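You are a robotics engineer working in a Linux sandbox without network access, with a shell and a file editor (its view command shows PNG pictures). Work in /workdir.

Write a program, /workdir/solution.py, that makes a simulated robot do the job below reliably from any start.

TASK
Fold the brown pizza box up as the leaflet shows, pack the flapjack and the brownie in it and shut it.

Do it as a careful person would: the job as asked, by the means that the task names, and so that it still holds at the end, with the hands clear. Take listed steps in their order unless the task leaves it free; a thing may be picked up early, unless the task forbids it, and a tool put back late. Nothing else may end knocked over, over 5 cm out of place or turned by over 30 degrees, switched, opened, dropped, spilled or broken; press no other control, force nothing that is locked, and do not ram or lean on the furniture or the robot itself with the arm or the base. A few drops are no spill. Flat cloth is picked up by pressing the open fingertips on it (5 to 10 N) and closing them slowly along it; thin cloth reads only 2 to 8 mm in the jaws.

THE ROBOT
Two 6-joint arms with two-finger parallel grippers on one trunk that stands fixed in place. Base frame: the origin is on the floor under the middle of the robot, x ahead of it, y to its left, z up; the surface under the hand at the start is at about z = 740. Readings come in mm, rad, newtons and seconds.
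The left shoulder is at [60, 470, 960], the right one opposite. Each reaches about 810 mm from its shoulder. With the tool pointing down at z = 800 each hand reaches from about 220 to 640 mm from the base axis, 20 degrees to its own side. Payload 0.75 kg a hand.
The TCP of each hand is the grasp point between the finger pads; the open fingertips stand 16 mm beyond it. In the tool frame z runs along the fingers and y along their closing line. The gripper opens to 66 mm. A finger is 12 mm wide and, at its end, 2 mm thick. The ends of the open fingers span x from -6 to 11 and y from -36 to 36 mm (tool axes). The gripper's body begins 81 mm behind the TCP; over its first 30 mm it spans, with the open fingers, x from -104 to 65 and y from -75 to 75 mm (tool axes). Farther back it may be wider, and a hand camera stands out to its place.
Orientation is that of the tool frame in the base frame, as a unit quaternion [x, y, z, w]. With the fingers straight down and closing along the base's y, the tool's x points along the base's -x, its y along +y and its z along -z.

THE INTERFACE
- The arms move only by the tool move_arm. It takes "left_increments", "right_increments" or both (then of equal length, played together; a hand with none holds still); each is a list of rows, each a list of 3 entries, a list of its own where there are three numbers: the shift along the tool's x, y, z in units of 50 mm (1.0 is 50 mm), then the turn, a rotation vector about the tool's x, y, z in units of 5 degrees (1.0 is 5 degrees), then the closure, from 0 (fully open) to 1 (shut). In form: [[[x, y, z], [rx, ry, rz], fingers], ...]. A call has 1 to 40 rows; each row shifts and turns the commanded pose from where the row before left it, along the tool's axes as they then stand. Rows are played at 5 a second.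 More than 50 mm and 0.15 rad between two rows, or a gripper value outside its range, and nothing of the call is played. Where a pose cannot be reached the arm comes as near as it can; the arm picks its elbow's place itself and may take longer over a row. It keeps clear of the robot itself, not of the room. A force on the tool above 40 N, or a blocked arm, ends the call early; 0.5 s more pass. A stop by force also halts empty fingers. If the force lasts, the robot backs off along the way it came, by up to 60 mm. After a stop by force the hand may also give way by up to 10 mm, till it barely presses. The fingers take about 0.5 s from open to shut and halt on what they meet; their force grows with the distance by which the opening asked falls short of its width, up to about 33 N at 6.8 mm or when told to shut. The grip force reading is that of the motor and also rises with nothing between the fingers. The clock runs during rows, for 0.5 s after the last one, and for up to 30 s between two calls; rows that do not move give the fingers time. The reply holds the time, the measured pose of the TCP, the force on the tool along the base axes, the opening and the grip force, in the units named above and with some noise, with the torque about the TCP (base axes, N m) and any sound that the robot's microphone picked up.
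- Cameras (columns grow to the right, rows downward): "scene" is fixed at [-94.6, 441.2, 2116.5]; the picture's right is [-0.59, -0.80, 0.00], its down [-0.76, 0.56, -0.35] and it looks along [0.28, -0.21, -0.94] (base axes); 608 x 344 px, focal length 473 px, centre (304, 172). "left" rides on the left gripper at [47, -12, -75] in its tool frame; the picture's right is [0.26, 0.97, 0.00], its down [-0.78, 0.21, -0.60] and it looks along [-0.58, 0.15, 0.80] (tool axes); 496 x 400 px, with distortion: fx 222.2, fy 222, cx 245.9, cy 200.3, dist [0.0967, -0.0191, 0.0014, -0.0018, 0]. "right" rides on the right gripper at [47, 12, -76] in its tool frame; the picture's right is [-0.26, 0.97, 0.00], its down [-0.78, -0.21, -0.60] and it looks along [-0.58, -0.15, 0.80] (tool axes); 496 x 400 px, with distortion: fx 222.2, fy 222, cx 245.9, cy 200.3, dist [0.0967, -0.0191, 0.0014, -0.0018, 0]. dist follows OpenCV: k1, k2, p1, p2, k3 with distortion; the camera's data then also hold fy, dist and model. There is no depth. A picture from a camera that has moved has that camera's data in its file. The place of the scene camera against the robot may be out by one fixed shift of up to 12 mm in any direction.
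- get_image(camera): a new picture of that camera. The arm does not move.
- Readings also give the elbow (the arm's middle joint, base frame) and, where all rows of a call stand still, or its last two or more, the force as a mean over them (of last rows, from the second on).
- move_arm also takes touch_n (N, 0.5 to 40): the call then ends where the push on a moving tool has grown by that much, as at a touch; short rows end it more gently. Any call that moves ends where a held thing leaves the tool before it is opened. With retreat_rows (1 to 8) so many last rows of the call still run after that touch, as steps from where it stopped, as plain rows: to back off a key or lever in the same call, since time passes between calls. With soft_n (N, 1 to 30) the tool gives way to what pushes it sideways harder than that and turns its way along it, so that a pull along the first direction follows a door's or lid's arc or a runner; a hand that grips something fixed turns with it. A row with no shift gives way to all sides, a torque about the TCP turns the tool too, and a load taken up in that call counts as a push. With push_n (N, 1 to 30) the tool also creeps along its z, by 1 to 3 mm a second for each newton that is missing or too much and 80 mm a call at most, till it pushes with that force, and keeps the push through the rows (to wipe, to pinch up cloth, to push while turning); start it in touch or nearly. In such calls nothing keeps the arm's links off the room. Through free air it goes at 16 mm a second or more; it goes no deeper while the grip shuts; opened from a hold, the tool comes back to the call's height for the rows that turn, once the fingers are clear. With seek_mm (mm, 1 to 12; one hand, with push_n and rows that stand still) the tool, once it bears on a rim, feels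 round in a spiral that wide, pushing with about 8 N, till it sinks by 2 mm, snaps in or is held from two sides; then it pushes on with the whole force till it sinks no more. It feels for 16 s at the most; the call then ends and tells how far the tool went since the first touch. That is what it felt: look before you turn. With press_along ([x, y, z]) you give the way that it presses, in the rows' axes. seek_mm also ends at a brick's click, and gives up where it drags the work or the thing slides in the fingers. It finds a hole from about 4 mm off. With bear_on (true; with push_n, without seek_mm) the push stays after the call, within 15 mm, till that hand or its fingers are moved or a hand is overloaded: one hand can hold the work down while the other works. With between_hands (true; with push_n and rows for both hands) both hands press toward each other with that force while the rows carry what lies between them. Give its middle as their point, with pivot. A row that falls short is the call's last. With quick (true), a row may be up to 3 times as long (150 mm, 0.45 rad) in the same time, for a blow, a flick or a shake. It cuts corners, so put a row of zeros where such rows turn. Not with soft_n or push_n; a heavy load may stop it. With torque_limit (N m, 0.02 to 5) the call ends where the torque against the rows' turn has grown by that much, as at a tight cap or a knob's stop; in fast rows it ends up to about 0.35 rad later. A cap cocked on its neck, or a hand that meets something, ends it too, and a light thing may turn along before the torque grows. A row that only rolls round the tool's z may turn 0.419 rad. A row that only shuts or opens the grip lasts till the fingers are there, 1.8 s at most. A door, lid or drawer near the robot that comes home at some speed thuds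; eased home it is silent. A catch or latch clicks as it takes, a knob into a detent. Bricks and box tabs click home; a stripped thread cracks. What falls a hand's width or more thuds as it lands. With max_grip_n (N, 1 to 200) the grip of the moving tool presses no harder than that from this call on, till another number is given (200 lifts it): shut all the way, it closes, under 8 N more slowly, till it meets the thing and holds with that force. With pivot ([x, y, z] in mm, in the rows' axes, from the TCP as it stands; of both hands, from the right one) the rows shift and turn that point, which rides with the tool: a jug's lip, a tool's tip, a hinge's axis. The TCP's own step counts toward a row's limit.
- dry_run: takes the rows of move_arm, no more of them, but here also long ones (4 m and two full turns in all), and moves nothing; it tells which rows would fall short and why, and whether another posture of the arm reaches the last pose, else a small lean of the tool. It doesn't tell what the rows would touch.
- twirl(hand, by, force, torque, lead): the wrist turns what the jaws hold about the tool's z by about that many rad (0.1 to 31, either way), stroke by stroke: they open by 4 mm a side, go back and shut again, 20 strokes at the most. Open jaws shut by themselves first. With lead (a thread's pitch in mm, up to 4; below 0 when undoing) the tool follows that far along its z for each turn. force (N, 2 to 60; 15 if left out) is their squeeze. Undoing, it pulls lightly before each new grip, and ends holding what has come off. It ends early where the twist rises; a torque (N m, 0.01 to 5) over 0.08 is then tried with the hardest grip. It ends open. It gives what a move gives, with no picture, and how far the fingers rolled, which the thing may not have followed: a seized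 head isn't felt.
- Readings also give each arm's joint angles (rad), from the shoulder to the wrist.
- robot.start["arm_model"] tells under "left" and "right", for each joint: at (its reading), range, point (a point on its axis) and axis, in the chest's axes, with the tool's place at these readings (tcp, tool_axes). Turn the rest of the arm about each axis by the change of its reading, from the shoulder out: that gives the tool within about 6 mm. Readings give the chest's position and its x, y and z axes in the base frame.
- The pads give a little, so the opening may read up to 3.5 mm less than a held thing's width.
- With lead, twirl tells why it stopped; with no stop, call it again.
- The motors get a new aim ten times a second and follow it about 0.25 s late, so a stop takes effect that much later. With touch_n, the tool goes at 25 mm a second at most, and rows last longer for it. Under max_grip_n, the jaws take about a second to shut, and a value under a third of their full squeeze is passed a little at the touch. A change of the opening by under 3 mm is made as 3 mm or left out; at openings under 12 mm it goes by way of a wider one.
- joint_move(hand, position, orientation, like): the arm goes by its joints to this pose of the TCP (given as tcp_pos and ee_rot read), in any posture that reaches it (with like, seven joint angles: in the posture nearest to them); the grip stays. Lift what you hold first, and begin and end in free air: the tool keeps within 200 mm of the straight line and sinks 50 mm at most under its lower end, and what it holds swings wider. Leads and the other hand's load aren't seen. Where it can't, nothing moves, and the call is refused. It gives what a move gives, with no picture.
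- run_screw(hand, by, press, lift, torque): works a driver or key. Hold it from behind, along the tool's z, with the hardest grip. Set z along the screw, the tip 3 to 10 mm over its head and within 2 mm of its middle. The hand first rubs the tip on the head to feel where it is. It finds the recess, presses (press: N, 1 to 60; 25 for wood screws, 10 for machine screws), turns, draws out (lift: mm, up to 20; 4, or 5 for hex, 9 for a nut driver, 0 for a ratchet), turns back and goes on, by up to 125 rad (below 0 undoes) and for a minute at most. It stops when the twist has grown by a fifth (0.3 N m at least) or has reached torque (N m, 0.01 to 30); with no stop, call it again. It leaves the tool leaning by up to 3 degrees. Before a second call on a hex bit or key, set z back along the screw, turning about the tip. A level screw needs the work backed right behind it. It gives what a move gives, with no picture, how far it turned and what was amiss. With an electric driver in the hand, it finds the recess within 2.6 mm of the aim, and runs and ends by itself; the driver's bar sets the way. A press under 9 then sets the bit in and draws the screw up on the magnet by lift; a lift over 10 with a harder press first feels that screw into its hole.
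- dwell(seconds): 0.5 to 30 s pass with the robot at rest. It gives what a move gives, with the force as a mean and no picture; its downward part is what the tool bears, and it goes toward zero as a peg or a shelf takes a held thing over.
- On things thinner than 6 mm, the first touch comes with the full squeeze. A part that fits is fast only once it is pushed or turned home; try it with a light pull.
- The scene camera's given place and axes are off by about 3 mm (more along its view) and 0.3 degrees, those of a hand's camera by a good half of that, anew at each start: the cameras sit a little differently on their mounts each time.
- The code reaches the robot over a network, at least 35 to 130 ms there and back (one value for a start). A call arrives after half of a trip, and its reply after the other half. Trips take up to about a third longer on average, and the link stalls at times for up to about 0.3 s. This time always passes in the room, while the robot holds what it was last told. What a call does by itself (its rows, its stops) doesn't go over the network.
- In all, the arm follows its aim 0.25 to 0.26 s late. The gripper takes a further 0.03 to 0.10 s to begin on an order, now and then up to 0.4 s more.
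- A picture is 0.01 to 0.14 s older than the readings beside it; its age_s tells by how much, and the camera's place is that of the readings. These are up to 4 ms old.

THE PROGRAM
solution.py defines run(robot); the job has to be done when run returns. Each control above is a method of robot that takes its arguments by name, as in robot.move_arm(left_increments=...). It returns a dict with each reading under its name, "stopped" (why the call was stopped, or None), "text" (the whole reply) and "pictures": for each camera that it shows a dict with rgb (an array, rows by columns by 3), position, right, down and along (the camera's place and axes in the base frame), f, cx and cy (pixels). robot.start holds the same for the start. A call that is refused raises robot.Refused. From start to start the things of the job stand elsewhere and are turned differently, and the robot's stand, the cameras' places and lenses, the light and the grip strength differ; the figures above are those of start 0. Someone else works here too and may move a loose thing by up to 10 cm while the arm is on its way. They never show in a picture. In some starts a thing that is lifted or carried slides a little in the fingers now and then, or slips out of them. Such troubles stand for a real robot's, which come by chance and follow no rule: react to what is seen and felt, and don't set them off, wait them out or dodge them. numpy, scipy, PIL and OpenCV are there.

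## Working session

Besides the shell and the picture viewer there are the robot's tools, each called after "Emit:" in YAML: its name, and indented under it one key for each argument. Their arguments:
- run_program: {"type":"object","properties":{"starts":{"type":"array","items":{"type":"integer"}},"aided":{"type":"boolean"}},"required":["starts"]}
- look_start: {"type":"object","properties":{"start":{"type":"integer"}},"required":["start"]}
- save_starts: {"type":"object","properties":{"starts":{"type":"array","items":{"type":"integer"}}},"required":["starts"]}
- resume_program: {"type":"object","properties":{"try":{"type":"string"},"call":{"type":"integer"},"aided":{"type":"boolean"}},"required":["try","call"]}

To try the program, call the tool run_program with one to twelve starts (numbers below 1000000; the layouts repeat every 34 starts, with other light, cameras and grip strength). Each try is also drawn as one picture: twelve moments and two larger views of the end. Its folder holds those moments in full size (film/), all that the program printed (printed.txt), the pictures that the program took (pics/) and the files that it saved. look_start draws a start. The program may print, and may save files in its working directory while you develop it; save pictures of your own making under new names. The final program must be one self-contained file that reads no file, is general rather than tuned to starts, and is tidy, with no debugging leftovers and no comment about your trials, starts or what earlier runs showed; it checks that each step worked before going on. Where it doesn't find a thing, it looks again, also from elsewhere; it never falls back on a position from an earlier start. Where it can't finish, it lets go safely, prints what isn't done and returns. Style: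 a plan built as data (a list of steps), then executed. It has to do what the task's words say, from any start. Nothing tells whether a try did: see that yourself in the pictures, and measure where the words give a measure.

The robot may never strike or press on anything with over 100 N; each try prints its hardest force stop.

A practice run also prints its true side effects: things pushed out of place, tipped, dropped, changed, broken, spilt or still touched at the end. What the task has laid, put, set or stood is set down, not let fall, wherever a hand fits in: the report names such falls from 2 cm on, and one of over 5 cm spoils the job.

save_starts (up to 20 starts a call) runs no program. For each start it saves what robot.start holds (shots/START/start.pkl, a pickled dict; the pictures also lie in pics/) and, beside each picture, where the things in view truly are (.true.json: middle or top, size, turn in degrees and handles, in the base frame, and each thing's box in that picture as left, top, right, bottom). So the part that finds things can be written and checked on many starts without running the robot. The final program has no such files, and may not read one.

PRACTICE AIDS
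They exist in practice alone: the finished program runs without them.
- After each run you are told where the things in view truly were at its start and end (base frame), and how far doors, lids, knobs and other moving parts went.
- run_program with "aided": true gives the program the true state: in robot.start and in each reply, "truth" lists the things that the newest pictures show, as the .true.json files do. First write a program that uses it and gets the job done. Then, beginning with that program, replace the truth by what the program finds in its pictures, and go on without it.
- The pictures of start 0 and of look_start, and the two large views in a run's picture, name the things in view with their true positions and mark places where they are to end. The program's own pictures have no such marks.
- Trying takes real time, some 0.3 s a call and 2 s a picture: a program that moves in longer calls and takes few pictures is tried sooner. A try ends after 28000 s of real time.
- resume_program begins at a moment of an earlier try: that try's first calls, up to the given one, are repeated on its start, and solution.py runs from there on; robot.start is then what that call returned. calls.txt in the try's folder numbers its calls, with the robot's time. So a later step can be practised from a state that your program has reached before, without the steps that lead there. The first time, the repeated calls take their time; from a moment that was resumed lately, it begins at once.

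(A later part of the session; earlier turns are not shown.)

```bash
cd /workdir && cat src/a_*.py src/b_*.py src/c_*.py
```

```text
"""Fold the pizza box as its leaflet shows, pack the two bars in it and shut it.

Lengths are in mm, angles in degrees, forces in N. Poses are 4 x 4 matrices.
"""
import itertools
from contextlib import suppress
from dataclasses import dataclass, field, replace

import cv2
import numpy as np
from scipy import ndimage, optimize
from scipy.sparse import coo_matrix
from scipy.sparse.csgraph import dijkstra
from scipy.spatial import cKDTree
from scipy.spatial.distance import cdist
from scipy.spatial.transform import Rotation

TABLE = 740.0                          # height of the table top
PLATE_FRONT, PLATE_TOP = 175.0, 850.0  # the robot's mounting plate, with the room that it keeps round it


class Trouble(Exception):
    """A step did not work."""


# ---------------------------------------------------------------- geometry

inv = np.linalg.inv
norm = np.linalg.norm


def sin(degrees):
    return np.sin(np.radians(degrees))


def cos(degrees):
    return np.cos(np.radians(degrees))


def atan(y, x):
    return np.degrees(np.arctan2(y, x))


def acos(x):
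    return np.degrees(np.arccos(np.clip(x, -1, 1)))


def wrap(degrees, period=360):
    return (degrees + period / 2) % period - period / 2


def unit(v):
    return v / (norm(v, axis=-1, keepdims=True) + 1e-12)


def shift(x=0.0, y=0.0, z=0.0):
    xyz = np.stack(np.broadcast_arrays(x, y, z), -1)
    m = np.tile(np.eye(4), xyz.shape[:-1] + (1, 1))
    m[..., :3, 3] = xyz
    return m


def turn(axis, degrees):
    i, j = {'x': (1, 2), 'y': (2, 0), 'z': (0, 1)}[axis]
    m = np.tile(np.eye(4), np.shape(degrees) + (1, 1))
    m[..., i, i] = m[..., j, j] = cos(degrees)
    m[..., j, i] = sin(degrees)
    m[..., i, j] = -m[..., j, i]
    return m


def frame(position, axes):
    m = shift(*position)
    m[:3, :3] = axes
    return m


def on_table(x, y, yaw):
    return shift(x, y, TABLE) @ turn('z', yaw)


def place_of(pose):
    """x, y and yaw of a pose that lies on the table."""
    return np.array([pose[0, 3], pose[1, 3], atan(pose[1, 0], pose[0, 0])])


def from_vector(v):
    """The pose given by a shift and a rotation vector."""
    return frame(v[:3], Rotation.from_rotvec(v[3:], degrees=True).as_matrix())


def to_vector(pose):
    return np.r_[pose[:3, 3], Rotation.from_matrix(pose[:3, :3]).as_rotvec(degrees=True)]


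def apply(pose, points):
    return points @ np.swapaxes(pose[..., :3, :3], -1, -2) + pose[..., None, :3, 3]


def between(a, b, mm, degrees):
    """Poses from just after a up to b, no farther apart than given."""
    v = to_vector(inv(a) @ b)
    count = int(np.ceil(max(norm(v[:3]) / mm, norm(v[3:]) / degrees, 1e-3)))
    return [a @ from_vector(v * k / count) for k in range(1, count + 1)]


def grid(*axes):
    return np.stack(np.meshgrid(*axes, indexing='ij'), -1).reshape(-1, len(axes)).astype(float)


def pointing(azimuth, tilt, roll=0.0):
    """Fingers lean toward the azimuth, away from straight down; at roll 0 the jaws close across that way."""
    return turn('z', azimuth) @ turn('y', 180 - tilt) @ turn('z', roll)


# ---------------------------------------------------------------- the arms

OPEN = 66.0
FULL_GRIP = 200
TIP = shift(5, 0, 16)                  # between the finger ends, from the TCP; all hand poses are of this point
AXES = 'zyyzyz'
LIMITS = np.array([[-120, -95, 15, -168, 27, -168], [120, 68, 168, 168, 119, 168]])  # the wrist stays bent one way
REACH = 601.0                          # shoulder to wrist
STIFFNESS = 1.3                        # N for each mm that the fingers are off their aim, roughly
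SAG = np.array([0, -.15, -.17, -.34, -.17, 0])        # degrees per N m of the arm's own weight
GIVE = np.array([.63, .26, .27, .57, .54, 2.9])       # degrees per N m of load
PLAY = np.array([.24, .04, .14, .19, .17, .34])       # degrees by which friction holds a joint back ...
PLAY_PER_WEIGHT = np.array([0, .09, .13, 0, 0, 0])    # ... and more per N m that it bears

# The hand as balls (x, y, z, radius). The fingers' y counts from their pads.
FINGER_BALLS = np.array([[0, 1, -6, 6], [-2, 3, -22, 10], [-5, 6, -45, 16], [-8, 10, -72, 22]], float)
BODY_BALLS = np.array([[x, y, -115, 27] for x in (-21, 3) for y in (-55, -19, 19, 55)]
                      + [[42, y, -107, 24] for y in (-10, 10)]
                      + [[-62, 0, -142, 36], [-98, 0, -142, 36]]
                      + [[-8, 0, z, 38] for z in (-160, -195, -228)], float)
FOREARM_BALLS = np.array([[0, 0, z, 36] for z in range(0, 290, 40)], float)
UPPER_ARM_BALLS = 5


def hand_balls(gap):
    finger = FINGER_BALLS + [0, gap / 2, 0, 0]
    return np.vstack([finger, finger * [1, -1, 1, 1], BODY_BALLS])


UPPER_HAND = hand_balls(0)[:, 2] < -30
ARM = slice(len(UPPER_HAND), None)     # the balls of forearm and upper arm


def placed(pose, balls):
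    centres = apply(pose, balls[..., :3])
    return np.concatenate([centres, np.broadcast_to(balls[..., 3:], centres.shape[:-1] + (1,))], -1)


def apart(a, b):
    """The gap between each of the balls a and the nearest of the balls b."""
    flat = a.reshape(-1, 4)
    return ((cdist(flat[:, :3], b[:, :3]) - b[:, 3]).min(1) - flat[:, 3]).reshape(a.shape[:-1])


@dataclass
class Way:
    """A waypoint of one hand."""
    pose: np.ndarray
    gap: float = OPEN
    load: tuple = (0, 0, 0)            # the force that the fingers are to exert there
    pace: float = 20                   # mm a row
    rest: int = 0                      # rows to stand still there

    def within(self, pose):
        return replace(self, pose=pose @ self.pose, load=pose[:3, :3] @ self.load)


class Arm:
    """Kinematics and compliance of one arm. Joint angles are true ones, and alike for both sides."""

    def __init__(self, name, start):
        self.name = name
        self.side = 1 if name == 'left' else -1
        model = start['arm_model'][name]
        point = np.array(model['point'])
        self.shoulder = point[1] + np.round(start['chest position'])
        upper = point[3] - point[1]
        self.upper, self.fore = norm(upper), norm(point[5] - point[3])
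        self.bend = atan(norm(upper[:2]), upper[2]) - np.degrees(model['at'][1])
        self.hand = shift(z=norm(model['tcp'] - point[5])) @ TIP
        self.offset = np.zeros(6)      # true minus read joint angles
        self.seat = np.eye(4)          # takes the arm from where it should be mounted to where it is
        self.lean = np.zeros(6)        # the way that each joint last turned
        self.load = np.zeros(3)
        self.read(start)
        self.gap = OPEN if self.width > OPEN - 3 else self.width
        self.mount = inv(self.read_tip) @ camera_pose(start['pictures'][name])   # as the robot takes it to be
        self.camera = self.mount       # as it is found to be
        self.sync()

    def frames(self, q):
        """The frames of the six joints and of the fingertips."""
        links = [shift(), shift(self.upper * sin(self.bend), 0, self.upper * cos(self.bend)),
                 shift(z=self.fore), shift(), shift(), self.hand]
        frames = [self.seat @ shift(*self.shoulder)]
        for j, link in enumerate(links):
            joint = frames.pop() @ turn(AXES[j], q[..., j])
            frames += [joint, joint @ link]
        return frames

    def forward(self, q):
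        return self.frames(q)[-1]

    def solve(self, tip):
        """Joint angles for these poses, and how far inside the arm's range they lie (about in mm)."""
        wrist = inv(self.seat) @ tip @ inv(self.hand)
        w = wrist[..., :3, 3] - self.shoulder
        out, far = norm(w[..., :2], axis=-1), norm(w, axis=-1)
        azimuth, rise = atan(w[..., 1], w[..., 0]), atan(w[..., 2], out)
        excess = self.upper ** 2 - self.fore ** 2
        lift = 90 - self.bend - rise - acos((far ** 2 + excess) / (2 * self.upper * far))
        pitch = 90 - rise + acos((far ** 2 - excess) / (2 * self.fore * far))
        m = turn('y', -pitch) @ turn('z', -azimuth) @ wrist
        q = np.stack([azimuth, lift, pitch - lift, atan(m[..., 1, 2], m[..., 0, 2]),
                      acos(m[..., 2, 2]), atan(m[..., 2, 1], -m[..., 2, 0])], -1)
        return q, np.minimum(self.slack(q), np.minimum(REACH - far, out - 170))

    @staticmethod
    def slack(q):
        housing = np.maximum(88 - q[..., 4], 125 - np.abs(q[..., 5]))   # it meets the forearm
        return 2 * np.minimum(np.minimum(q - LIMITS[0], LIMITS[1] - q).min(-1), housing)

    def balls(self, q, gap):
        """The hand, then forearm and upper arm, as balls."""
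        frames = self.frames(q)
        upper = np.array([[0, 0, z, 45] for z in np.linspace(0, self.upper, UPPER_ARM_BALLS)])
        return np.concatenate([placed(frames[-1], hand_balls(gap)), placed(frames[2], FOREARM_BALLS),
                               placed(frames[1], upper)], -2)

    def read(self, reply):
        axes = Rotation.from_quat(reply[self.name + '_ee_rot']).as_matrix()
        self.read_tip = frame(reply[self.name + '_tcp_pos'], axes) @ TIP
        self.q = self.solve(self.seat @ self.read_tip)[0] + self.offset
        self.tip = self.forward(self.q)
        self.width = reply[self.name + '_grip_width']

    def sync(self):
        """Take the place that the unloaded arm has got to as the one that it was sent to."""
        self.goal, self.load = self.q, np.zeros(3)
        self.sent = self.command(self.goal)

    def command(self, q):
        """The TCP pose to ask for, so that the soft joints come to rest at q under the present load."""
        frames = self.frames(q)
        at = np.array([f[:3, 3] for f in frames])
        axes = np.array([f[:3, 'xyz'.index(a)] for f, a in zip(frames, AXES)])

        def torque(point, force, joints):
            return (np.cross(point - at[:6], force) * axes).sum(1) * (np.arange(6) < joints) / 1000

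        weight = (torque((at[1] + at[2]) / 2, [0, 0, -7.8], 2) + torque((at[2] + at[3]) / 2, [0, 0, -7.8], 4)
                  + torque(apply(frames[6], np.array([[-5, 0, -136]]))[0], [0, 0, -8.8], 6))
        ahead = SAG * weight + GIVE * torque(at[6], self.load, 6) + self.lean * (PLAY + PLAY_PER_WEIGHT * abs(weight))
        return inv(self.seat) @ self.forward(q - self.offset + ahead) @ inv(TIP)

    def rows_to(self, q):
        self.lean = np.clip(self.lean + (q - self.goal) / .11, -1, 1)
        self.goal, rows = q, []
        for pose in between(self.sent, self.command(q), 48, 8.3):
            step = to_vector(inv(self.sent) @ pose)
            rows.append([(step[:3] / 50).tolist(), (step[3:] / 5).tolist(), float(1 - self.gap / OPEN)])
            self.sent = pose
        return rows

    def rows(self, ways):
        """Rows for move_arm that lead through the waypoints on straight lines."""
        rows = []
        for way in ways:
            poses = between(self.forward(self.goal), way.pose, way.pace, 6)
            loads = np.linspace(self.load, way.load, len(poses) + 1)[1:]
            self.gap = way.gap
            for pose, self.load in zip(poses, loads):
                q, slack = self.solve(pose)
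                if slack < -10 or abs(q - self.goal).max() > 40:
                    raise Trouble(f'the {self.name} hand cannot reach')
                rows += self.rows_to(q)
            for _ in range(way.rest):
                rows += self.rows_to(self.goal)
        return rows

    def brace(self, load, count):
        """So many rows in which the hand stays where it is and comes to exert that force."""
        rows = []
        for self.load in np.linspace(self.load, load, count + 1)[1:]:
            rows += self.rows_to(self.goal)
        return rows

    def swing(self, a, b):
        """Joint angles on the straight way in joint space from just after a up to b."""
        tips = self.forward(np.linspace(a, b, 9))[:, :3, 3]
        count = max(norm(np.diff(tips, axis=0), axis=1).max() * 8 / 44, norm(b - a) / 8.5, 1)
        return np.linspace(a, b, int(np.ceil(count)) + 1)[1:]


def camera_pose(picture):
    return frame(picture['position'], Rotation.from_matrix(
        np.array([picture['right'], picture['down'], picture['along']]).T).as_matrix())


# ---------------------------------------------------------------- the things
# Box frame: origin under the middle of the base, x to the right side wall, y toward the lid.

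CARD = 3.0


@dataclass
class Panel:
    outline: np.ndarray                # on the flat blank
    parent: str = ''
    hinge: tuple = (0, 0, 0)           # a point of the crease, and the way from the panel across it

    @property
    def crease(self):
        """A frame on the table under the crease, its x pointing away from the panel."""
        return shift(*self.hinge[:2]) @ turn('z', self.hinge[2])


def both_sides(half):
    return np.array(half + [(-x, y) for x, y in reversed(half)], float)


def blank_panels():
    panels = {
        'base': Panel(both_sides([(86.5, -91.5), (86.5, 91.5)])),
        'front wall': Panel(both_sides([(88, -148.5), (88, -91.5)]), 'base', (0, -91.5, 90)),
        'wall top': Panel(both_sides([(84.2, -155.4), (84.2, -148.5)]), 'front wall', (0, -148.5, 90)),
        'inner wall': Panel(both_sides([(34, -211.5), (35, -214.5), (63, -214.5), (64, -211.5), (81.4, -211.5),
                                        (84.2, -155.4)]), 'wall top', (0, -155.4, 90)),
        'back wall': Panel(both_sides([(88, 91.5), (88, 148.5)]), 'base', (0, 91.5, -90)),
        'lid': Panel(both_sides([(83.5, 148.5), (83.5, 322)]), 'back wall', (0, 148.5, -90)),
        'flap': Panel(both_sides([(78.3, 322), (66.4, 372)]), 'lid', (0, 322, -90)),
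    }
    wall = np.array([(86.5, -88.3), (144.2, -88.3), (144.2, 88.3), (86.5, 88.3)])
    ear = np.array([(89, 88.3), (142.4, 88.3), (142.4, 126.5), (132.5, 148.2), (89, 148.2)])
    wing = np.array([(82, 154), (92, 156.7), (104, 164.3), (115.5, 178.5), (124, 192.5), (132, 209.5), (132, 296.5),
                     (82, 316.3)])
    for side, u in (('right', 1), ('left', -1)):
        panels[f'{side} wall'] = Panel(wall * [u, 1], 'base', (86.5 * u, 0, 90 + 90 * u))
        panels[f'{side} wing'] = Panel(wing * [u, 1], 'lid', (82 * u, 250, 90 + 90 * u))
        for end, v in (('back', 1), ('front', -1)):
            panels[f'{side} {end} ear'] = Panel(ear * [u, v], f'{side} wall', (86.5 * u, 88.3 * v, -90 * v))
    return panels


def rim(outline, spacing, inset=0.0):
    """Points along an outline, and the way outward at each."""
    ahead = np.roll(outline, -1, 0)
    sense = np.sign((outline[:, 0] * ahead[:, 1] - outline[:, 1] * ahead[:, 0]).sum())
    points, normals = [], []
    for a, b in zip(outline, ahead):
        length, along = norm(b - a), unit(b - a)
        if length > 3 * inset:
            for s in np.linspace(inset, length - inset, int((length - 2 * inset) / spacing + 1.5)):
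                points.append(a + along * s)
                normals.append(sense * np.array([along[1], -along[0]]))
    return np.array(points), np.array(normals)


def with_column(points, value):
    return np.c_[points, np.broadcast_to(value, len(points))]


class Shape:
    """Flat panels joined by creases. Its state is x, y, yaw and one angle for each panel."""

    def __init__(self, panels, thickness):
        self.panels, self.thickness, self.names = panels, thickness, list(panels)
        self.pivots = [p.crease @ shift(z=thickness / 2) for p in panels.values()]
        rims = [rim(p.outline, 5, 3) for p in panels.values()]
        self.rim, self.normal = np.vstack([r[0] for r in rims]), np.vstack([r[1] for r in rims])
        self.owner = np.concatenate([np.full(len(r[0]), k) for k, r in enumerate(rims)])
        self.border = [rim(p.outline, 20)[0] for p in panels.values()]

    def parts(self, state):
        """For each panel, the pose that takes it from the flat blank to its place."""
        poses = {'': on_table(state[..., 0], state[..., 1], state[..., 2])}
        for k, ((name, panel), pivot) in enumerate(zip(self.panels.items(), self.pivots)):
            poses[name] = poses[panel.parent] @ pivot @ turn('y', state[..., 3 + k]) @ inv(pivot)
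        return np.stack([poses[name] for name in self.names], -3)

    def state(self, angles, place=(0, 0, 0)):
        return np.r_[place, [angles.get(name, 0.0) for name in self.names]]

    def balls(self, state, without=()):
        points = []
        for name, pose, border in zip(self.names, self.parts(state), self.border):
            middle = border.mean(0)
            for scale in (1, .65, .3) if np.ptp(border, axis=0).min() > 100 else (1,):
                if name not in without:
                    points.append(apply(pose, with_column(middle + scale * (border - middle), self.thickness / 2)))
        return with_column(np.vstack(points), self.thickness / 2)


BOX = Shape(blank_panels(), CARD)
BAR = Shape({'bar': Panel(both_sides([(26, -62.5), (26, 62.5)]))}, 16.0)


class Thing:
    """What is believed about one thing: its state and the covariance of that."""

    def __init__(self, shape, place):
        self.shape, self.state = shape, shape.state({}, place)
        self.cov = np.eye(len(self.state)) * 1e-6

    @property
    def pose(self):
        return on_table(*self.state[:3])

    @property
    def angles(self):
        return dict(zip(self.shape.names, self.state[3:]))

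    def expect(self, index, value, spread):
        self.state[index] = value
        self.cov[index], self.cov[:, index] = 0, 0
        self.cov[index, index] = np.square(spread)

    def expect_place(self, place, mm, degrees):
        self.expect([0, 1, 2], place, [mm, mm, degrees])

    def expect_angles(self, angles, spread):
        for name, angle in angles.items():
            self.expect(3 + self.shape.names.index(name), angle, spread)

    def loosen(self, mm, degrees):
        self.expect_place(self.state[:3], mm, degrees)

    def balls(self):
        return self.shape.balls(self.state)
```

```bash
cd /workdir && cat src/d_*.py src/e_*.py
```

```text
# ---------------------------------------------------------------- seeing

LEAFLET_WIDTH, LEAFLET_HEIGHT, LEAFLET_LEAN = 420.0, 265.0, 27.0
TABLE_FRONT, TABLE_BACK, TABLE_END = -450.0, 250.0, 650.0     # the table's edges, from the leaflet's lower edge
CELL = 4.0
MAP_X, MAP_Y = np.arange(-100, 1000, CELL), np.arange(-700, 900, CELL)
MAP = grid(MAP_X, MAP_Y).reshape(len(MAP_X), len(MAP_Y), 2)


class View:
    """A picture and the camera that took it."""

    def __init__(self, picture, arm=None):
        self.lens, self.arm = picture, arm
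        self.read_q = arm.solve(arm.seat @ camera_pose(picture) @ inv(arm.mount))[0] if arm else None
        self.rgb = picture['rgb'].astype(np.float32)
        total = self.rgb.sum(2)
        self.brown = cv2.GaussianBlur((self.rgb[..., 0] - self.rgb[..., 2]) / (total + 30), (0, 0), .8)
        self.light = cv2.GaussianBlur(total / 3, (0, 0), .8)
        self.dark = .45 * np.percentile(self.light, 70)

    @property
    def pose(self):
        if self.arm is None:
            return camera_pose(self.lens)
        return self.arm.forward(self.read_q + self.arm.offset) @ self.arm.camera

    def project(self, points, pose):
        d = apply(inv(pose), points)
        depth = np.maximum(d[..., 2], 1)
        x, y = d[..., 0] / depth, d[..., 1] / depth
        k1, k2, p1, p2, _ = self.lens.get('dist', [0] * 5)
        r2 = np.minimum(x * x + y * y, 3)
        radial, near = 1 + k1 * r2 + k2 * r2 * r2, r2 < 3
        x, y = (x * radial + near * (2 * p1 * x * y + p2 * (r2 + 2 * x * x)),
                y * radial + near * (2 * p2 * x * y + p1 * (r2 + 2 * y * y)))
        f, fy = self.lens['f'], self.lens.get('fy', self.lens['f'])
        return np.stack([x * f + self.lens['cx'], y * fy + self.lens['cy']], -1).clip(-3e4, 3e4)

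    def in_the_open(self, points):
        """Which points the robot's plate does not hide."""
        eye = self.pose[:3, 3]
        crossing = points[..., 0] + (eye[0] - points[..., 0]) * (PLATE_TOP - 15 - TABLE) / max(eye[2] - TABLE, 120)
        return crossing > PLATE_FRONT - 10

    def silhouette(self, shape, state, pose):
        mask = np.zeros(self.light.shape, np.uint8)
        for part, border in zip(shape.parts(state), shape.border):
            for z in np.linspace(0, shape.thickness, 2 + int(shape.thickness / 4)):
                corners = self.project(apply(part, with_column(border, z)), pose)
                cv2.fillPoly(mask, [np.round(corners * 16).astype(np.int32)], 1, shift=4)
        return mask

    def from_above(self, image, height=0.0):
        """The image laid out on the map of the table; not a number where it shows nothing."""
        points = with_column(MAP.reshape(-1, 2), TABLE + height)
        pixels = self.project(points, self.pose)
        pixels[~self.in_the_open(points)] = -9
        pixels = pixels.reshape(MAP.shape).astype(np.float32)
        return cv2.remap(image, pixels, None, cv2.INTER_LINEAR, borderValue=[np.nan] * 3)


def sample(image, pixels, outside=np.nan):
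    return ndimage.map_coordinates(image, [pixels[..., 1], pixels[..., 0]], output=float, order=1, cval=outside)


def match_outline(view, shape, state, pose, reach):
    """Look for the step from brown to grey across the shape's silhouette, up to so many pixels off.

    Gives the points of the rim that ought to show, their panels, the way outward in the picture,
    and the pixels where the step was found (not a number where none was).
    """
    parts = shape.parts(state)[shape.owner]

    def world(points, z):
        return apply(parts, with_column(points, z)[:, None])[:, 0]

    def pixels(points, z):
        return view.project(world(points, z), pose)

    middle = pixels(shape.rim, shape.thickness / 2)
    along = pixels(shape.rim + shape.normal[:, ::-1] * [-1, 1], shape.thickness / 2) - middle
    outward = unit(along[:, ::-1] * [-1, 1])
    facing = ((pixels(shape.rim + shape.normal, shape.thickness / 2) - middle) * outward).sum(1)
    outward *= np.sign(facing)[:, None]
    height = shape.thickness * (((pixels(shape.rim, shape.thickness) - middle) * outward).sum(1) > 0)
    at = pixels(shape.rim, height)
    covered = view.silhouette(shape, state, pose)
    shows = (abs(facing) > .12 * norm(along, axis=1)) & view.in_the_open(world(shape.rim, 0))
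    for step in (2, 4):
        shows &= sample(covered, at + step * outward, 1) < .3
    shows &= (sample(view.light, at + 3 * outward, 0) > view.dark) & (sample(view.light, at - 3 * outward, 0) > 0)
    at, outward = at[shows], outward[shows]

    steps = np.arange(-reach - 3, reach + 3.1, .5)
    line = at[:, None] + outward[:, None] * steps[:, None]
    brown, light = sample(view.brown, line), sample(view.light, line)
    clear = (brown[:, :-12] - brown[:, 12:] > .06) & (light[:, 12:] > view.dark)
    slope = np.where(clear, brown[:, 4:-8] - brown[:, 8:-4], 0)
    best, each = slope.argmax(1).clip(1, slope.shape[1] - 2), np.arange(len(at))
    before, peak, after = (slope[each, best + k] for k in (-1, 0, 1))
    found = (peak > .025) & (peak >= np.maximum(before, after))
    off = steps[6:-6][best] + .25 * (before - after) / np.minimum(before - 2 * peak + after, -1e-9)
    target = at + outward * np.where(found, off, np.nan)[:, None]
    return with_column(shape.rim, height)[shows], shape.owner[shows], outward, target


@dataclass
class Fit:
    state: np.ndarray
    cov: np.ndarray
    camera: np.ndarray
    camera_cov: np.ndarray
    due: int                           # points of the rim that ought to lie on an edge in the picture
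    hits: int                          # those that do

    @property
    def share(self):
        return self.hits / max(self.due, 1)


def fit_outline(view, shape, state, cov, camera_spread, reaches):
    """The state of a thing and the pose of the camera that best explain its silhouette in a picture."""
    size, pose = len(state), view.pose
    start = np.r_[state, np.zeros(6)]
    prior = np.diag(np.r_[np.zeros(size), np.asarray(camera_spread, float) ** -2])
    prior[:size, :size] = inv(cov)
    x, information, misses = start.copy(), prior, np.zeros(0)
    for reach in reaches:
        points, owner, outward, target = match_outline(view, shape, x[:size], pose @ from_vector(x[size:]), reach)
        found = np.isfinite(target[:, 0])
        misses = np.full(len(found), np.inf)
        if found.sum() < 8:
            break
        noise = max(.8, reach / 3)
        for _ in range(3):
            trials = x + .01 * np.vstack([np.zeros(len(x)), np.eye(len(x))])
            world = apply(shape.parts(trials[:, :size])[:, owner[found]], points[found, None])[..., 0, :]
            cameras = pose @ np.array([from_vector(v) for v in trials[:, size:]])
            errors = ((view.project(world, cameras) - target[found]) * outward[found]).sum(-1)
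            slopes = (errors[1:] - errors[0]) / .01
            weights = 1 / (1 + (errors[0] / max(.6, reach / 5)) ** 2) / noise ** 2
            information = prior + (slopes * weights) @ slopes.T
            x -= np.linalg.solve(information, slopes @ (weights * errors[0]) + prior @ (x - start))
        misses[found] = abs(errors[0])
    cov = inv(information)
    return Fit(x[:size], cov[:size, :size], pose @ from_vector(x[size:]), cov[size:, size:], len(misses),
               int((misses < 1.3).sum()))


def table_map(views, height=0.0):
    """Colours on the map, as multiples of the table's own; not a number where no picture shows anything."""
    layers = [np.full(MAP.shape[:2] + (3,), np.nan)]
    for view in views:
        brown, light, rgb = (view.from_above(image, height) for image in (view.brown, view.light, view.rgb))
        lit = (light > view.dark) & (norm(MAP - [400, 100], axis=-1) < 450)
        if lit.sum() > 300:
            grey = np.percentile(brown[lit], 20)
            shown = (light > view.dark) | (brown > grey + .1)
            layers.append(np.where(shown[..., None], rgb / np.median(rgb[lit & (brown <= grey + .01)], 0), np.nan))
    layers = np.sort(layers, 0)
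    count = np.isfinite(layers).sum(0, keepdims=True)
    return sum(np.take_along_axis(layers, k, 0)[0] for k in (count // 2, (count - 1) // 2)) / 2


def brownness(colours):
    return (colours[..., 0] - colours[..., 2]) / colours.sum(-1)


def vote(values, level, width):
    """From -1 well below the level to 1 well above it, and 0 where nothing is known."""
    return np.nan_to_num(np.clip((values - level) / width, -1, 1)).astype(np.float32)


def best_places(evidence, stencil, yaws, count, spacing):
    """The places (score, x, y, yaw) where a stencil, given for each yaw, agrees best with a map."""
    scores = np.array([cv2.filter2D(evidence, -1, stencil(yaw), borderType=cv2.BORDER_CONSTANT) for yaw in yaws])
    places = []
    for _ in range(count):
        k, i, j = np.unravel_index(scores.argmax(), scores.shape)
        places.append((scores[k, i, j], MAP_X[i], MAP_Y[j], yaws[k]))
        alike = abs(wrap(yaws - yaws[k])) < spacing[1]
        scores[alike[:, None, None] & (norm(MAP - MAP[i, j], axis=-1) < spacing[0])] = -np.inf
    return places


def footprint_stencil(shape, angles, fringe):
    """Weights that add up to 1 over the shape as seen from above, and to -1 over a fringe round it."""
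    def stencil(yaw):
        parts = shape.parts(shape.state(angles, (0, 0, yaw)))
        borders = [apply(p, with_column(b, 0))[:, 1::-1] / CELL for p, b in zip(parts, shape.border)]
        half = int(max(abs(b).max() for b in borders) + fringe / CELL + 2)
        inside = np.zeros((2 * half + 1,) * 2, np.uint8)
        for border in borders:
            cv2.fillPoly(inside, [np.round((border + half) * 16).astype(np.int32)], 1, shift=4)
        around = (ndimage.distance_transform_edt(1 - inside) <= fringe / CELL) & (inside == 0)
        return (inside / inside.sum() - around / around.sum()).astype(np.float32)
    return stencil


WIDE = (30, 30, 20, 12, 8, 5, 3, 3)
NARROW = (10, 10, 6, 4, 3, 3)
SCENE = [7, 7, 7, .3, .3, .3]          # how far a camera's pose may be out: the scene's,
LOOSE = [12, 12, 12, 4, 4, 4]          # a hand's before its arm is calibrated,
TIGHT = [1, 1, 1, .2, .2, .2]          # and after


def find_box(views, angles, yaws, hand_spread):
    """The box, folded by these angles, or None. The first view is the scene's."""
    evidence = vote(brownness(table_map(views)), .09, .03)
    best, most = None, 60
    for _, *place in best_places(evidence, footprint_stencil(BOX, angles, 40), yaws, 4, (60, 40)):
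        box, score = Thing(BOX, place), 0
        box.expect_place(place, 25, 6)
        box.expect_angles({name: angle for name, angle in angles.items() if angle}, 3)
        for view in views:
            fit = fit_outline(view, BOX, box.state, box.cov, *((hand_spread, WIDE) if view.arm else (SCENE, NARROW)))
            score += fit.hits * fit.share ** 2
            if fit.hits > 25 and fit.share > .45:
                box.state, box.cov = fit.state, fit.cov
        if score > most:
            best, most = box, score
    return best


def find_leaflet(colours):
    """A frame at the middle of the leaflet's lower edge, or None."""
    def stencil(yaw):
        cells = grid(*[np.arange(-70, 71) * CELL] * 2)
        deep, along = (cells @ turn('z', yaw)[:2, :2]).T
        within = abs(along) < LEAFLET_WIDTH / 2
        paper = within & (deep > 0) & (deep < 14)
        front = within & (deep < 0) & (deep > -24)
        ends = ~within & (abs(along) < LEAFLET_WIDTH / 2 + 50) & (abs(deep) < 14)
        return (paper / paper.sum() - (front / front.sum() + ends / ends.sum()) / 2).reshape(141, 141).astype(np.float32)

    score, *place = best_places(vote(colours[..., 2], 1.25, .2), stencil, np.arange(-90, 91, 1.5), 1, (0, 0))[0]
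    return on_table(*place) if score > 1 else None


def find_bars(views, room, count):
    """Up to so many bars that lie on the table outside the box."""
    cells = with_column(MAP.reshape(-1, 2), TABLE)
    deep, along, _ = apply(inv(room.leaflet), cells).T
    hidden = (deep > -5) & (abs(along) < LEAFLET_WIDTH / 2 + deep / 3) | (room.support(cells) < -25)
    hidden |= apart(with_column(cells, 0), room.box.balls() * [1, 1, 0, 1] + [0, 0, TABLE, 0]) < 16
    evidence = vote(brownness(table_map(views, BAR.thickness / 2)), .075, .03)
    evidence[hidden.reshape(evidence.shape)] = -1
    bars = []
    for score, *place in best_places(evidence, footprint_stencil(BAR, {}, 16), np.arange(-90, 90, 6.), count, (50, 181)):
        bar = Thing(BAR, place)
        bar.expect_place(place, 8, 6)
        if score > .8 and sum(track(view, bar) for view in views if view.arm):
            bars.append(bar)
    return bars


def track(view, thing, reaches=NARROW):
    """Correct the belief about a thing by a picture. Tells whether the picture shows it where it was thought to be."""
    fit = fit_outline(view, thing.shape, thing.state, thing.cov, TIGHT, reaches)
    if fit.hits < 20 or fit.share < .55:
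        return False
    thing.state, thing.cov = fit.state, fit.cov
    return True


def calibrate(arms, views, blank):
    """Find the joint offsets and camera mounts that make all hand views agree on one flat blank. Tells whether they do."""
    joints, camera, seat = [1, .4, .55, 3, 1.8, 3], [1.3, 1.3, 3, .15, .15, .15], [4.5, 4.5, 1.5, .25, .25]
    spread = np.r_[np.tile(joints + camera + seat, 2), 30, 30, 6]
    place = blank.state[:3].copy()
    x = np.zeros(len(spread))

    def adopt(x):
        for arm, part in zip(arms, x[:-3].reshape(2, -1)):
            arm.offset, arm.camera = part[:6].copy(), arm.mount @ from_vector(part[6:12])
            arm.seat = shift(*arm.shoulder) @ from_vector(np.r_[part[12:], 0]) @ shift(*-arm.shoulder)
        blank.expect_place(place + x[-3:], .01, .001)

    def misfits(x):
        adopt(x)
        return np.concatenate([x / spread] + [weight @ to_vector(inv(blank.pose @ seen) @ view.pose)
                                              for view, seen, weight in sights])

    for reaches in (WIDE, WIDE[2:], NARROW):
        adopt(x)
        sights = []
        for view in views:
            fit = fit_outline(view, BOX, blank.state, blank.cov, [20, 20, 20, 5, 5, 5], reaches)
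            if fit.hits > 40 and fit.share > .55:
                cov = fit.camera_cov + np.diag([.4] * 3 + [.1] * 3) ** 2
                sights.append((view, inv(blank.pose) @ fit.camera, np.linalg.cholesky(inv(cov)).T))
        result = optimize.least_squares(misfits, x, loss='soft_l1', f_scale=2, x_scale=spread)
        x = result.x
    adopt(x)
    agree = [view.arm for view in views if fit_outline(view, BOX, blank.state, blank.cov, TIGHT, (3, 3)).share > .6]
    return len(agree) >= .75 * len(views) and all(agree.count(arm) >= 4 for arm in arms)


# ---------------------------------------------------------------- the room and moving about in it


class Room:
    """Where everything is."""

    def __init__(self, shoulders):
        self.shoulders = np.array(shoulders)
        self.leaflet = None            # a frame at the middle of its lower edge, x toward the wall
        self.box, self.bars = None, []

    def clearance(self, balls, low=False):
        """The gap between each ball and the robot's mount, the leaflet and the wall. Low ones pass under the plate."""
        x, y, z, r = np.moveaxis(balls, -1, 0)
        aside = np.hypot(x - self.shoulders[0, 0], abs(y) - abs(self.shoulders[0, 1]))
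        gap = np.minimum(np.maximum(x - PLATE_FRONT, z - PLATE_TOP), np.maximum(aside - 95, z - self.shoulders[0, 2] - 50))
        gap = np.where(low, np.hypot(x, y) - PLATE_FRONT, gap)
        if self.leaflet is None:
            return np.minimum(gap, z - TABLE - LEAFLET_HEIGHT - 10) - r
        deep, along, high = np.moveaxis(apply(inv(self.leaflet), balls[..., :3]), -1, 0)
        board = np.maximum(high * sin(LEAFLET_LEAN) - deep * cos(LEAFLET_LEAN),
                           np.maximum(abs(along) - LEAFLET_WIDTH / 2, high - LEAFLET_HEIGHT))
        return np.minimum(gap, np.minimum(board - 10, TABLE_BACK - deep)) - r

    def support(self, points):
        """How far inside the table's edges these points lie."""
        deep, along, _ = np.moveaxis(apply(inv(self.leaflet), points), -1, 0)
        return np.minimum(np.minimum(deep - TABLE_FRONT, TABLE_BACK - deep), TABLE_END - abs(along))

    def loose_balls(self):
        return np.vstack([[0, 0, 0, 0]] + [thing.balls() for thing in [self.box] + self.bars if thing])


class Rig:
    """Both arms, their cameras and the room."""

    def __init__(self, robot):
        self.robot = robot
        self.arms = [Arm(name, robot.start) for name in ('left', 'right')]
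        self.room = Room([arm.shoulder for arm in self.arms])
        self.heard = ''

    def other(self, arm):
        return self.arms[arm is self.arms[0]]

    def take(self, reply):
        for arm in self.arms:
            arm.read(reply)
        self.heard += ''.join(line for line in reply['text'].splitlines() if line.startswith('heard'))
        if reply['stopped']:
            for arm in self.arms:
                arm.sync()
            raise Trouble(f"stopped: {reply['stopped']}")

    def play(self, rows, **options):
        """Play a list of rows for each arm, together."""
        count = max(map(len, rows.values()))
        for arm, own in rows.items():
            while len(own) < count:
                own += arm.rows_to(arm.goal)
        for k in range(0, count, 40):
            part = {arm.name + '_increments': own[k:k + 40] for arm, own in rows.items()}
            self.take(self.robot.move_arm(**part, **options))

    def go(self, arm, ways, within=np.eye(4), **options):
        self.play({arm: arm.rows([way.within(within) for way in ways])}, **options)

    def wait(self, seconds):
        self.take(self.robot.dwell(seconds=seconds))

    def look(self, arm=None):
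        name = arm.name if arm else 'scene'
        return View(self.robot.get_image(camera=name)['pictures'][name], arm)

    def room_for(self, arm, q, gap, load=None):
        """How near the arm, and the balls that it carries, come to anything at each of these postures."""
        balls, other = arm.balls(q, gap), self.other(arm)
        if load is not None:
            balls = np.concatenate([placed(arm.forward(q), load), balls], -2)
        near = apart(balls, other.balls(other.q, other.gap)) - 10
        outer = balls[..., :-UPPER_ARM_BALLS, :]
        things = np.minimum(apart(outer, self.room.loose_balls()), outer[..., 2] - outer[..., 3] - TABLE)
        return np.minimum(near.min(-1), np.minimum(things, self.room.clearance(outer)).min(-1))

    def route(self, arm, target, load=None):
        """A clear way in joint space to the target posture."""
        def raised(q, by):
            up, slack = arm.solve(shift(z=by) @ arm.forward(q))
            return up if slack > 0 else q - [0, by / 12, 0, 0, 0, 0]

        def through(vias):
            stops = [arm.goal, *vias, target]
            return np.vstack([arm.swing(a, b) for a, b in zip(stops, stops[1:])])

        start, middle = arm.goal, (arm.goal + target) / 2
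        random = np.random.default_rng(0)
        vias = [raised(middle, 60), raised(middle, 140), self.home(arm)]
        vias += list(np.clip(raised(middle, 140) + random.normal(size=(25, 6)) * [20, 15, 20, 30, 20, 50], *LIMITS))
        options = [[]] + [[via] for via in vias[:2]] + [[raised(start, h), raised(target, h)] for h in (50, 120)]
        options += [[raised(start, h), via, raised(target, h)] for via in vias for h in (0, 80)]
        needed = min(20, self.room_for(arm, np.array([start, target]), arm.gap, load).min() - 3)
        slack = min(0, arm.slack(start), arm.slack(target)) - 6
        for vias in options:
            path = through(vias)
            if self.room_for(arm, path, arm.gap, load).min() >= needed and arm.slack(path).min() > slack:
                return path
        raise Trouble(f'no clear way for the {arm.name} hand')

    def travel(self, arm, target, gap=None, load=None):
        """Bring a hand through free air to a posture."""
        arm.gap = arm.gap if gap is None else gap
        self.play({arm: [row for q in self.route(arm, target, load) for row in arm.rows_to(q)]})
        arm.sync()

    def travel_to(self, arm, pose, gap=None, load=None):
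        q, slack = arm.solve(pose)
        if slack < -10:
            raise Trouble(f'the {arm.name} hand cannot reach')
        self.travel(arm, q, gap, load)

    @staticmethod
    def home(arm):
        return np.array([-10 * arm.side, -25, 95, 0, 85, 0])

    def go_home(self, arm):
        if abs(arm.goal - self.home(arm)).max() > 5:
            self.travel(arm, self.home(arm))

    def withdraw(self):
        """Let go, draw the fingers back the way they point, and take both arms home."""
        for arm in sorted(self.arms, key=lambda arm: -arm.tip[2, 3]):
            if self.room_for(arm, arm.q[None], arm.gap)[0] < 15:
                gap = min(OPEN, arm.width + 8) if arm.width > 30 else 24 * (arm.width > 1)
                for back in (shift(z=25) @ arm.tip @ shift(z=-65), shift(z=70) @ arm.tip, arm.tip @ shift(z=-40)):
                    if arm.solve(back)[1] > -8:
                        self.go(arm, [Way(arm.tip, gap, rest=2), Way(back, gap, pace=12)], max_grip_n=FULL_GRIP)
                        break
        for arm in sorted(self.arms, key=lambda arm: -arm.tip[2, 3]):
            self.go_home(arm)

    def confirm(self, arm, thing):
        """Correct a thing's place by what the hand's camera shows of it now."""
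        thing.loosen(4, 1.5)
        fit = fit_outline(self.look(arm), thing.shape, thing.state, thing.cov, TIGHT, NARROW)
        if fit.due >= 20:
            if fit.share < .45:
                raise Trouble('a thing is not where it was')
            thing.state, thing.cov = fit.state, fit.cov

    def look_over(self, target, aside=(0, 0), height=340):
        """A view of the target from as nearly above it, or above a point beside it, as a hand can get."""
        options = []
        for arm in self.arms:
            q = self.viewpoints(arm, target, [height, height + 70], [0, 10, 20, 32, 45])
            off = norm((arm.forward(q) @ arm.camera)[:, :2, 3] - target[:2] - aside, axis=1)
            options += zip(off + norm(q - arm.goal, axis=1) / 3, itertools.repeat(arm), q)
        if not options:
            raise Trouble('no place to look from')
        _, arm, q = min(options, key=lambda option: option[0])
        self.go_home(self.other(arm))
        self.travel(arm, q, OPEN)
        view = self.look(arm)
        self.go_home(arm)
        return view

    def viewpoints(self, arm, target, distances, tilts):
        """Free postures in which the hand's camera has the target in view, clear of the fingers."""
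        azimuth, tilt, roll, distance = grid(range(0, 360, 30), tilts, range(0, 360, 30), distances).T
        cameras = shift(*target) @ pointing(azimuth, tilt, roll) @ shift(z=-distance) @ turn('x', -14)
        q, slack = arm.solve(cameras @ inv(arm.camera))
        q = q[slack > 10]
        return q[self.room_for(arm, q, OPEN) > 25] if len(q) else q
```

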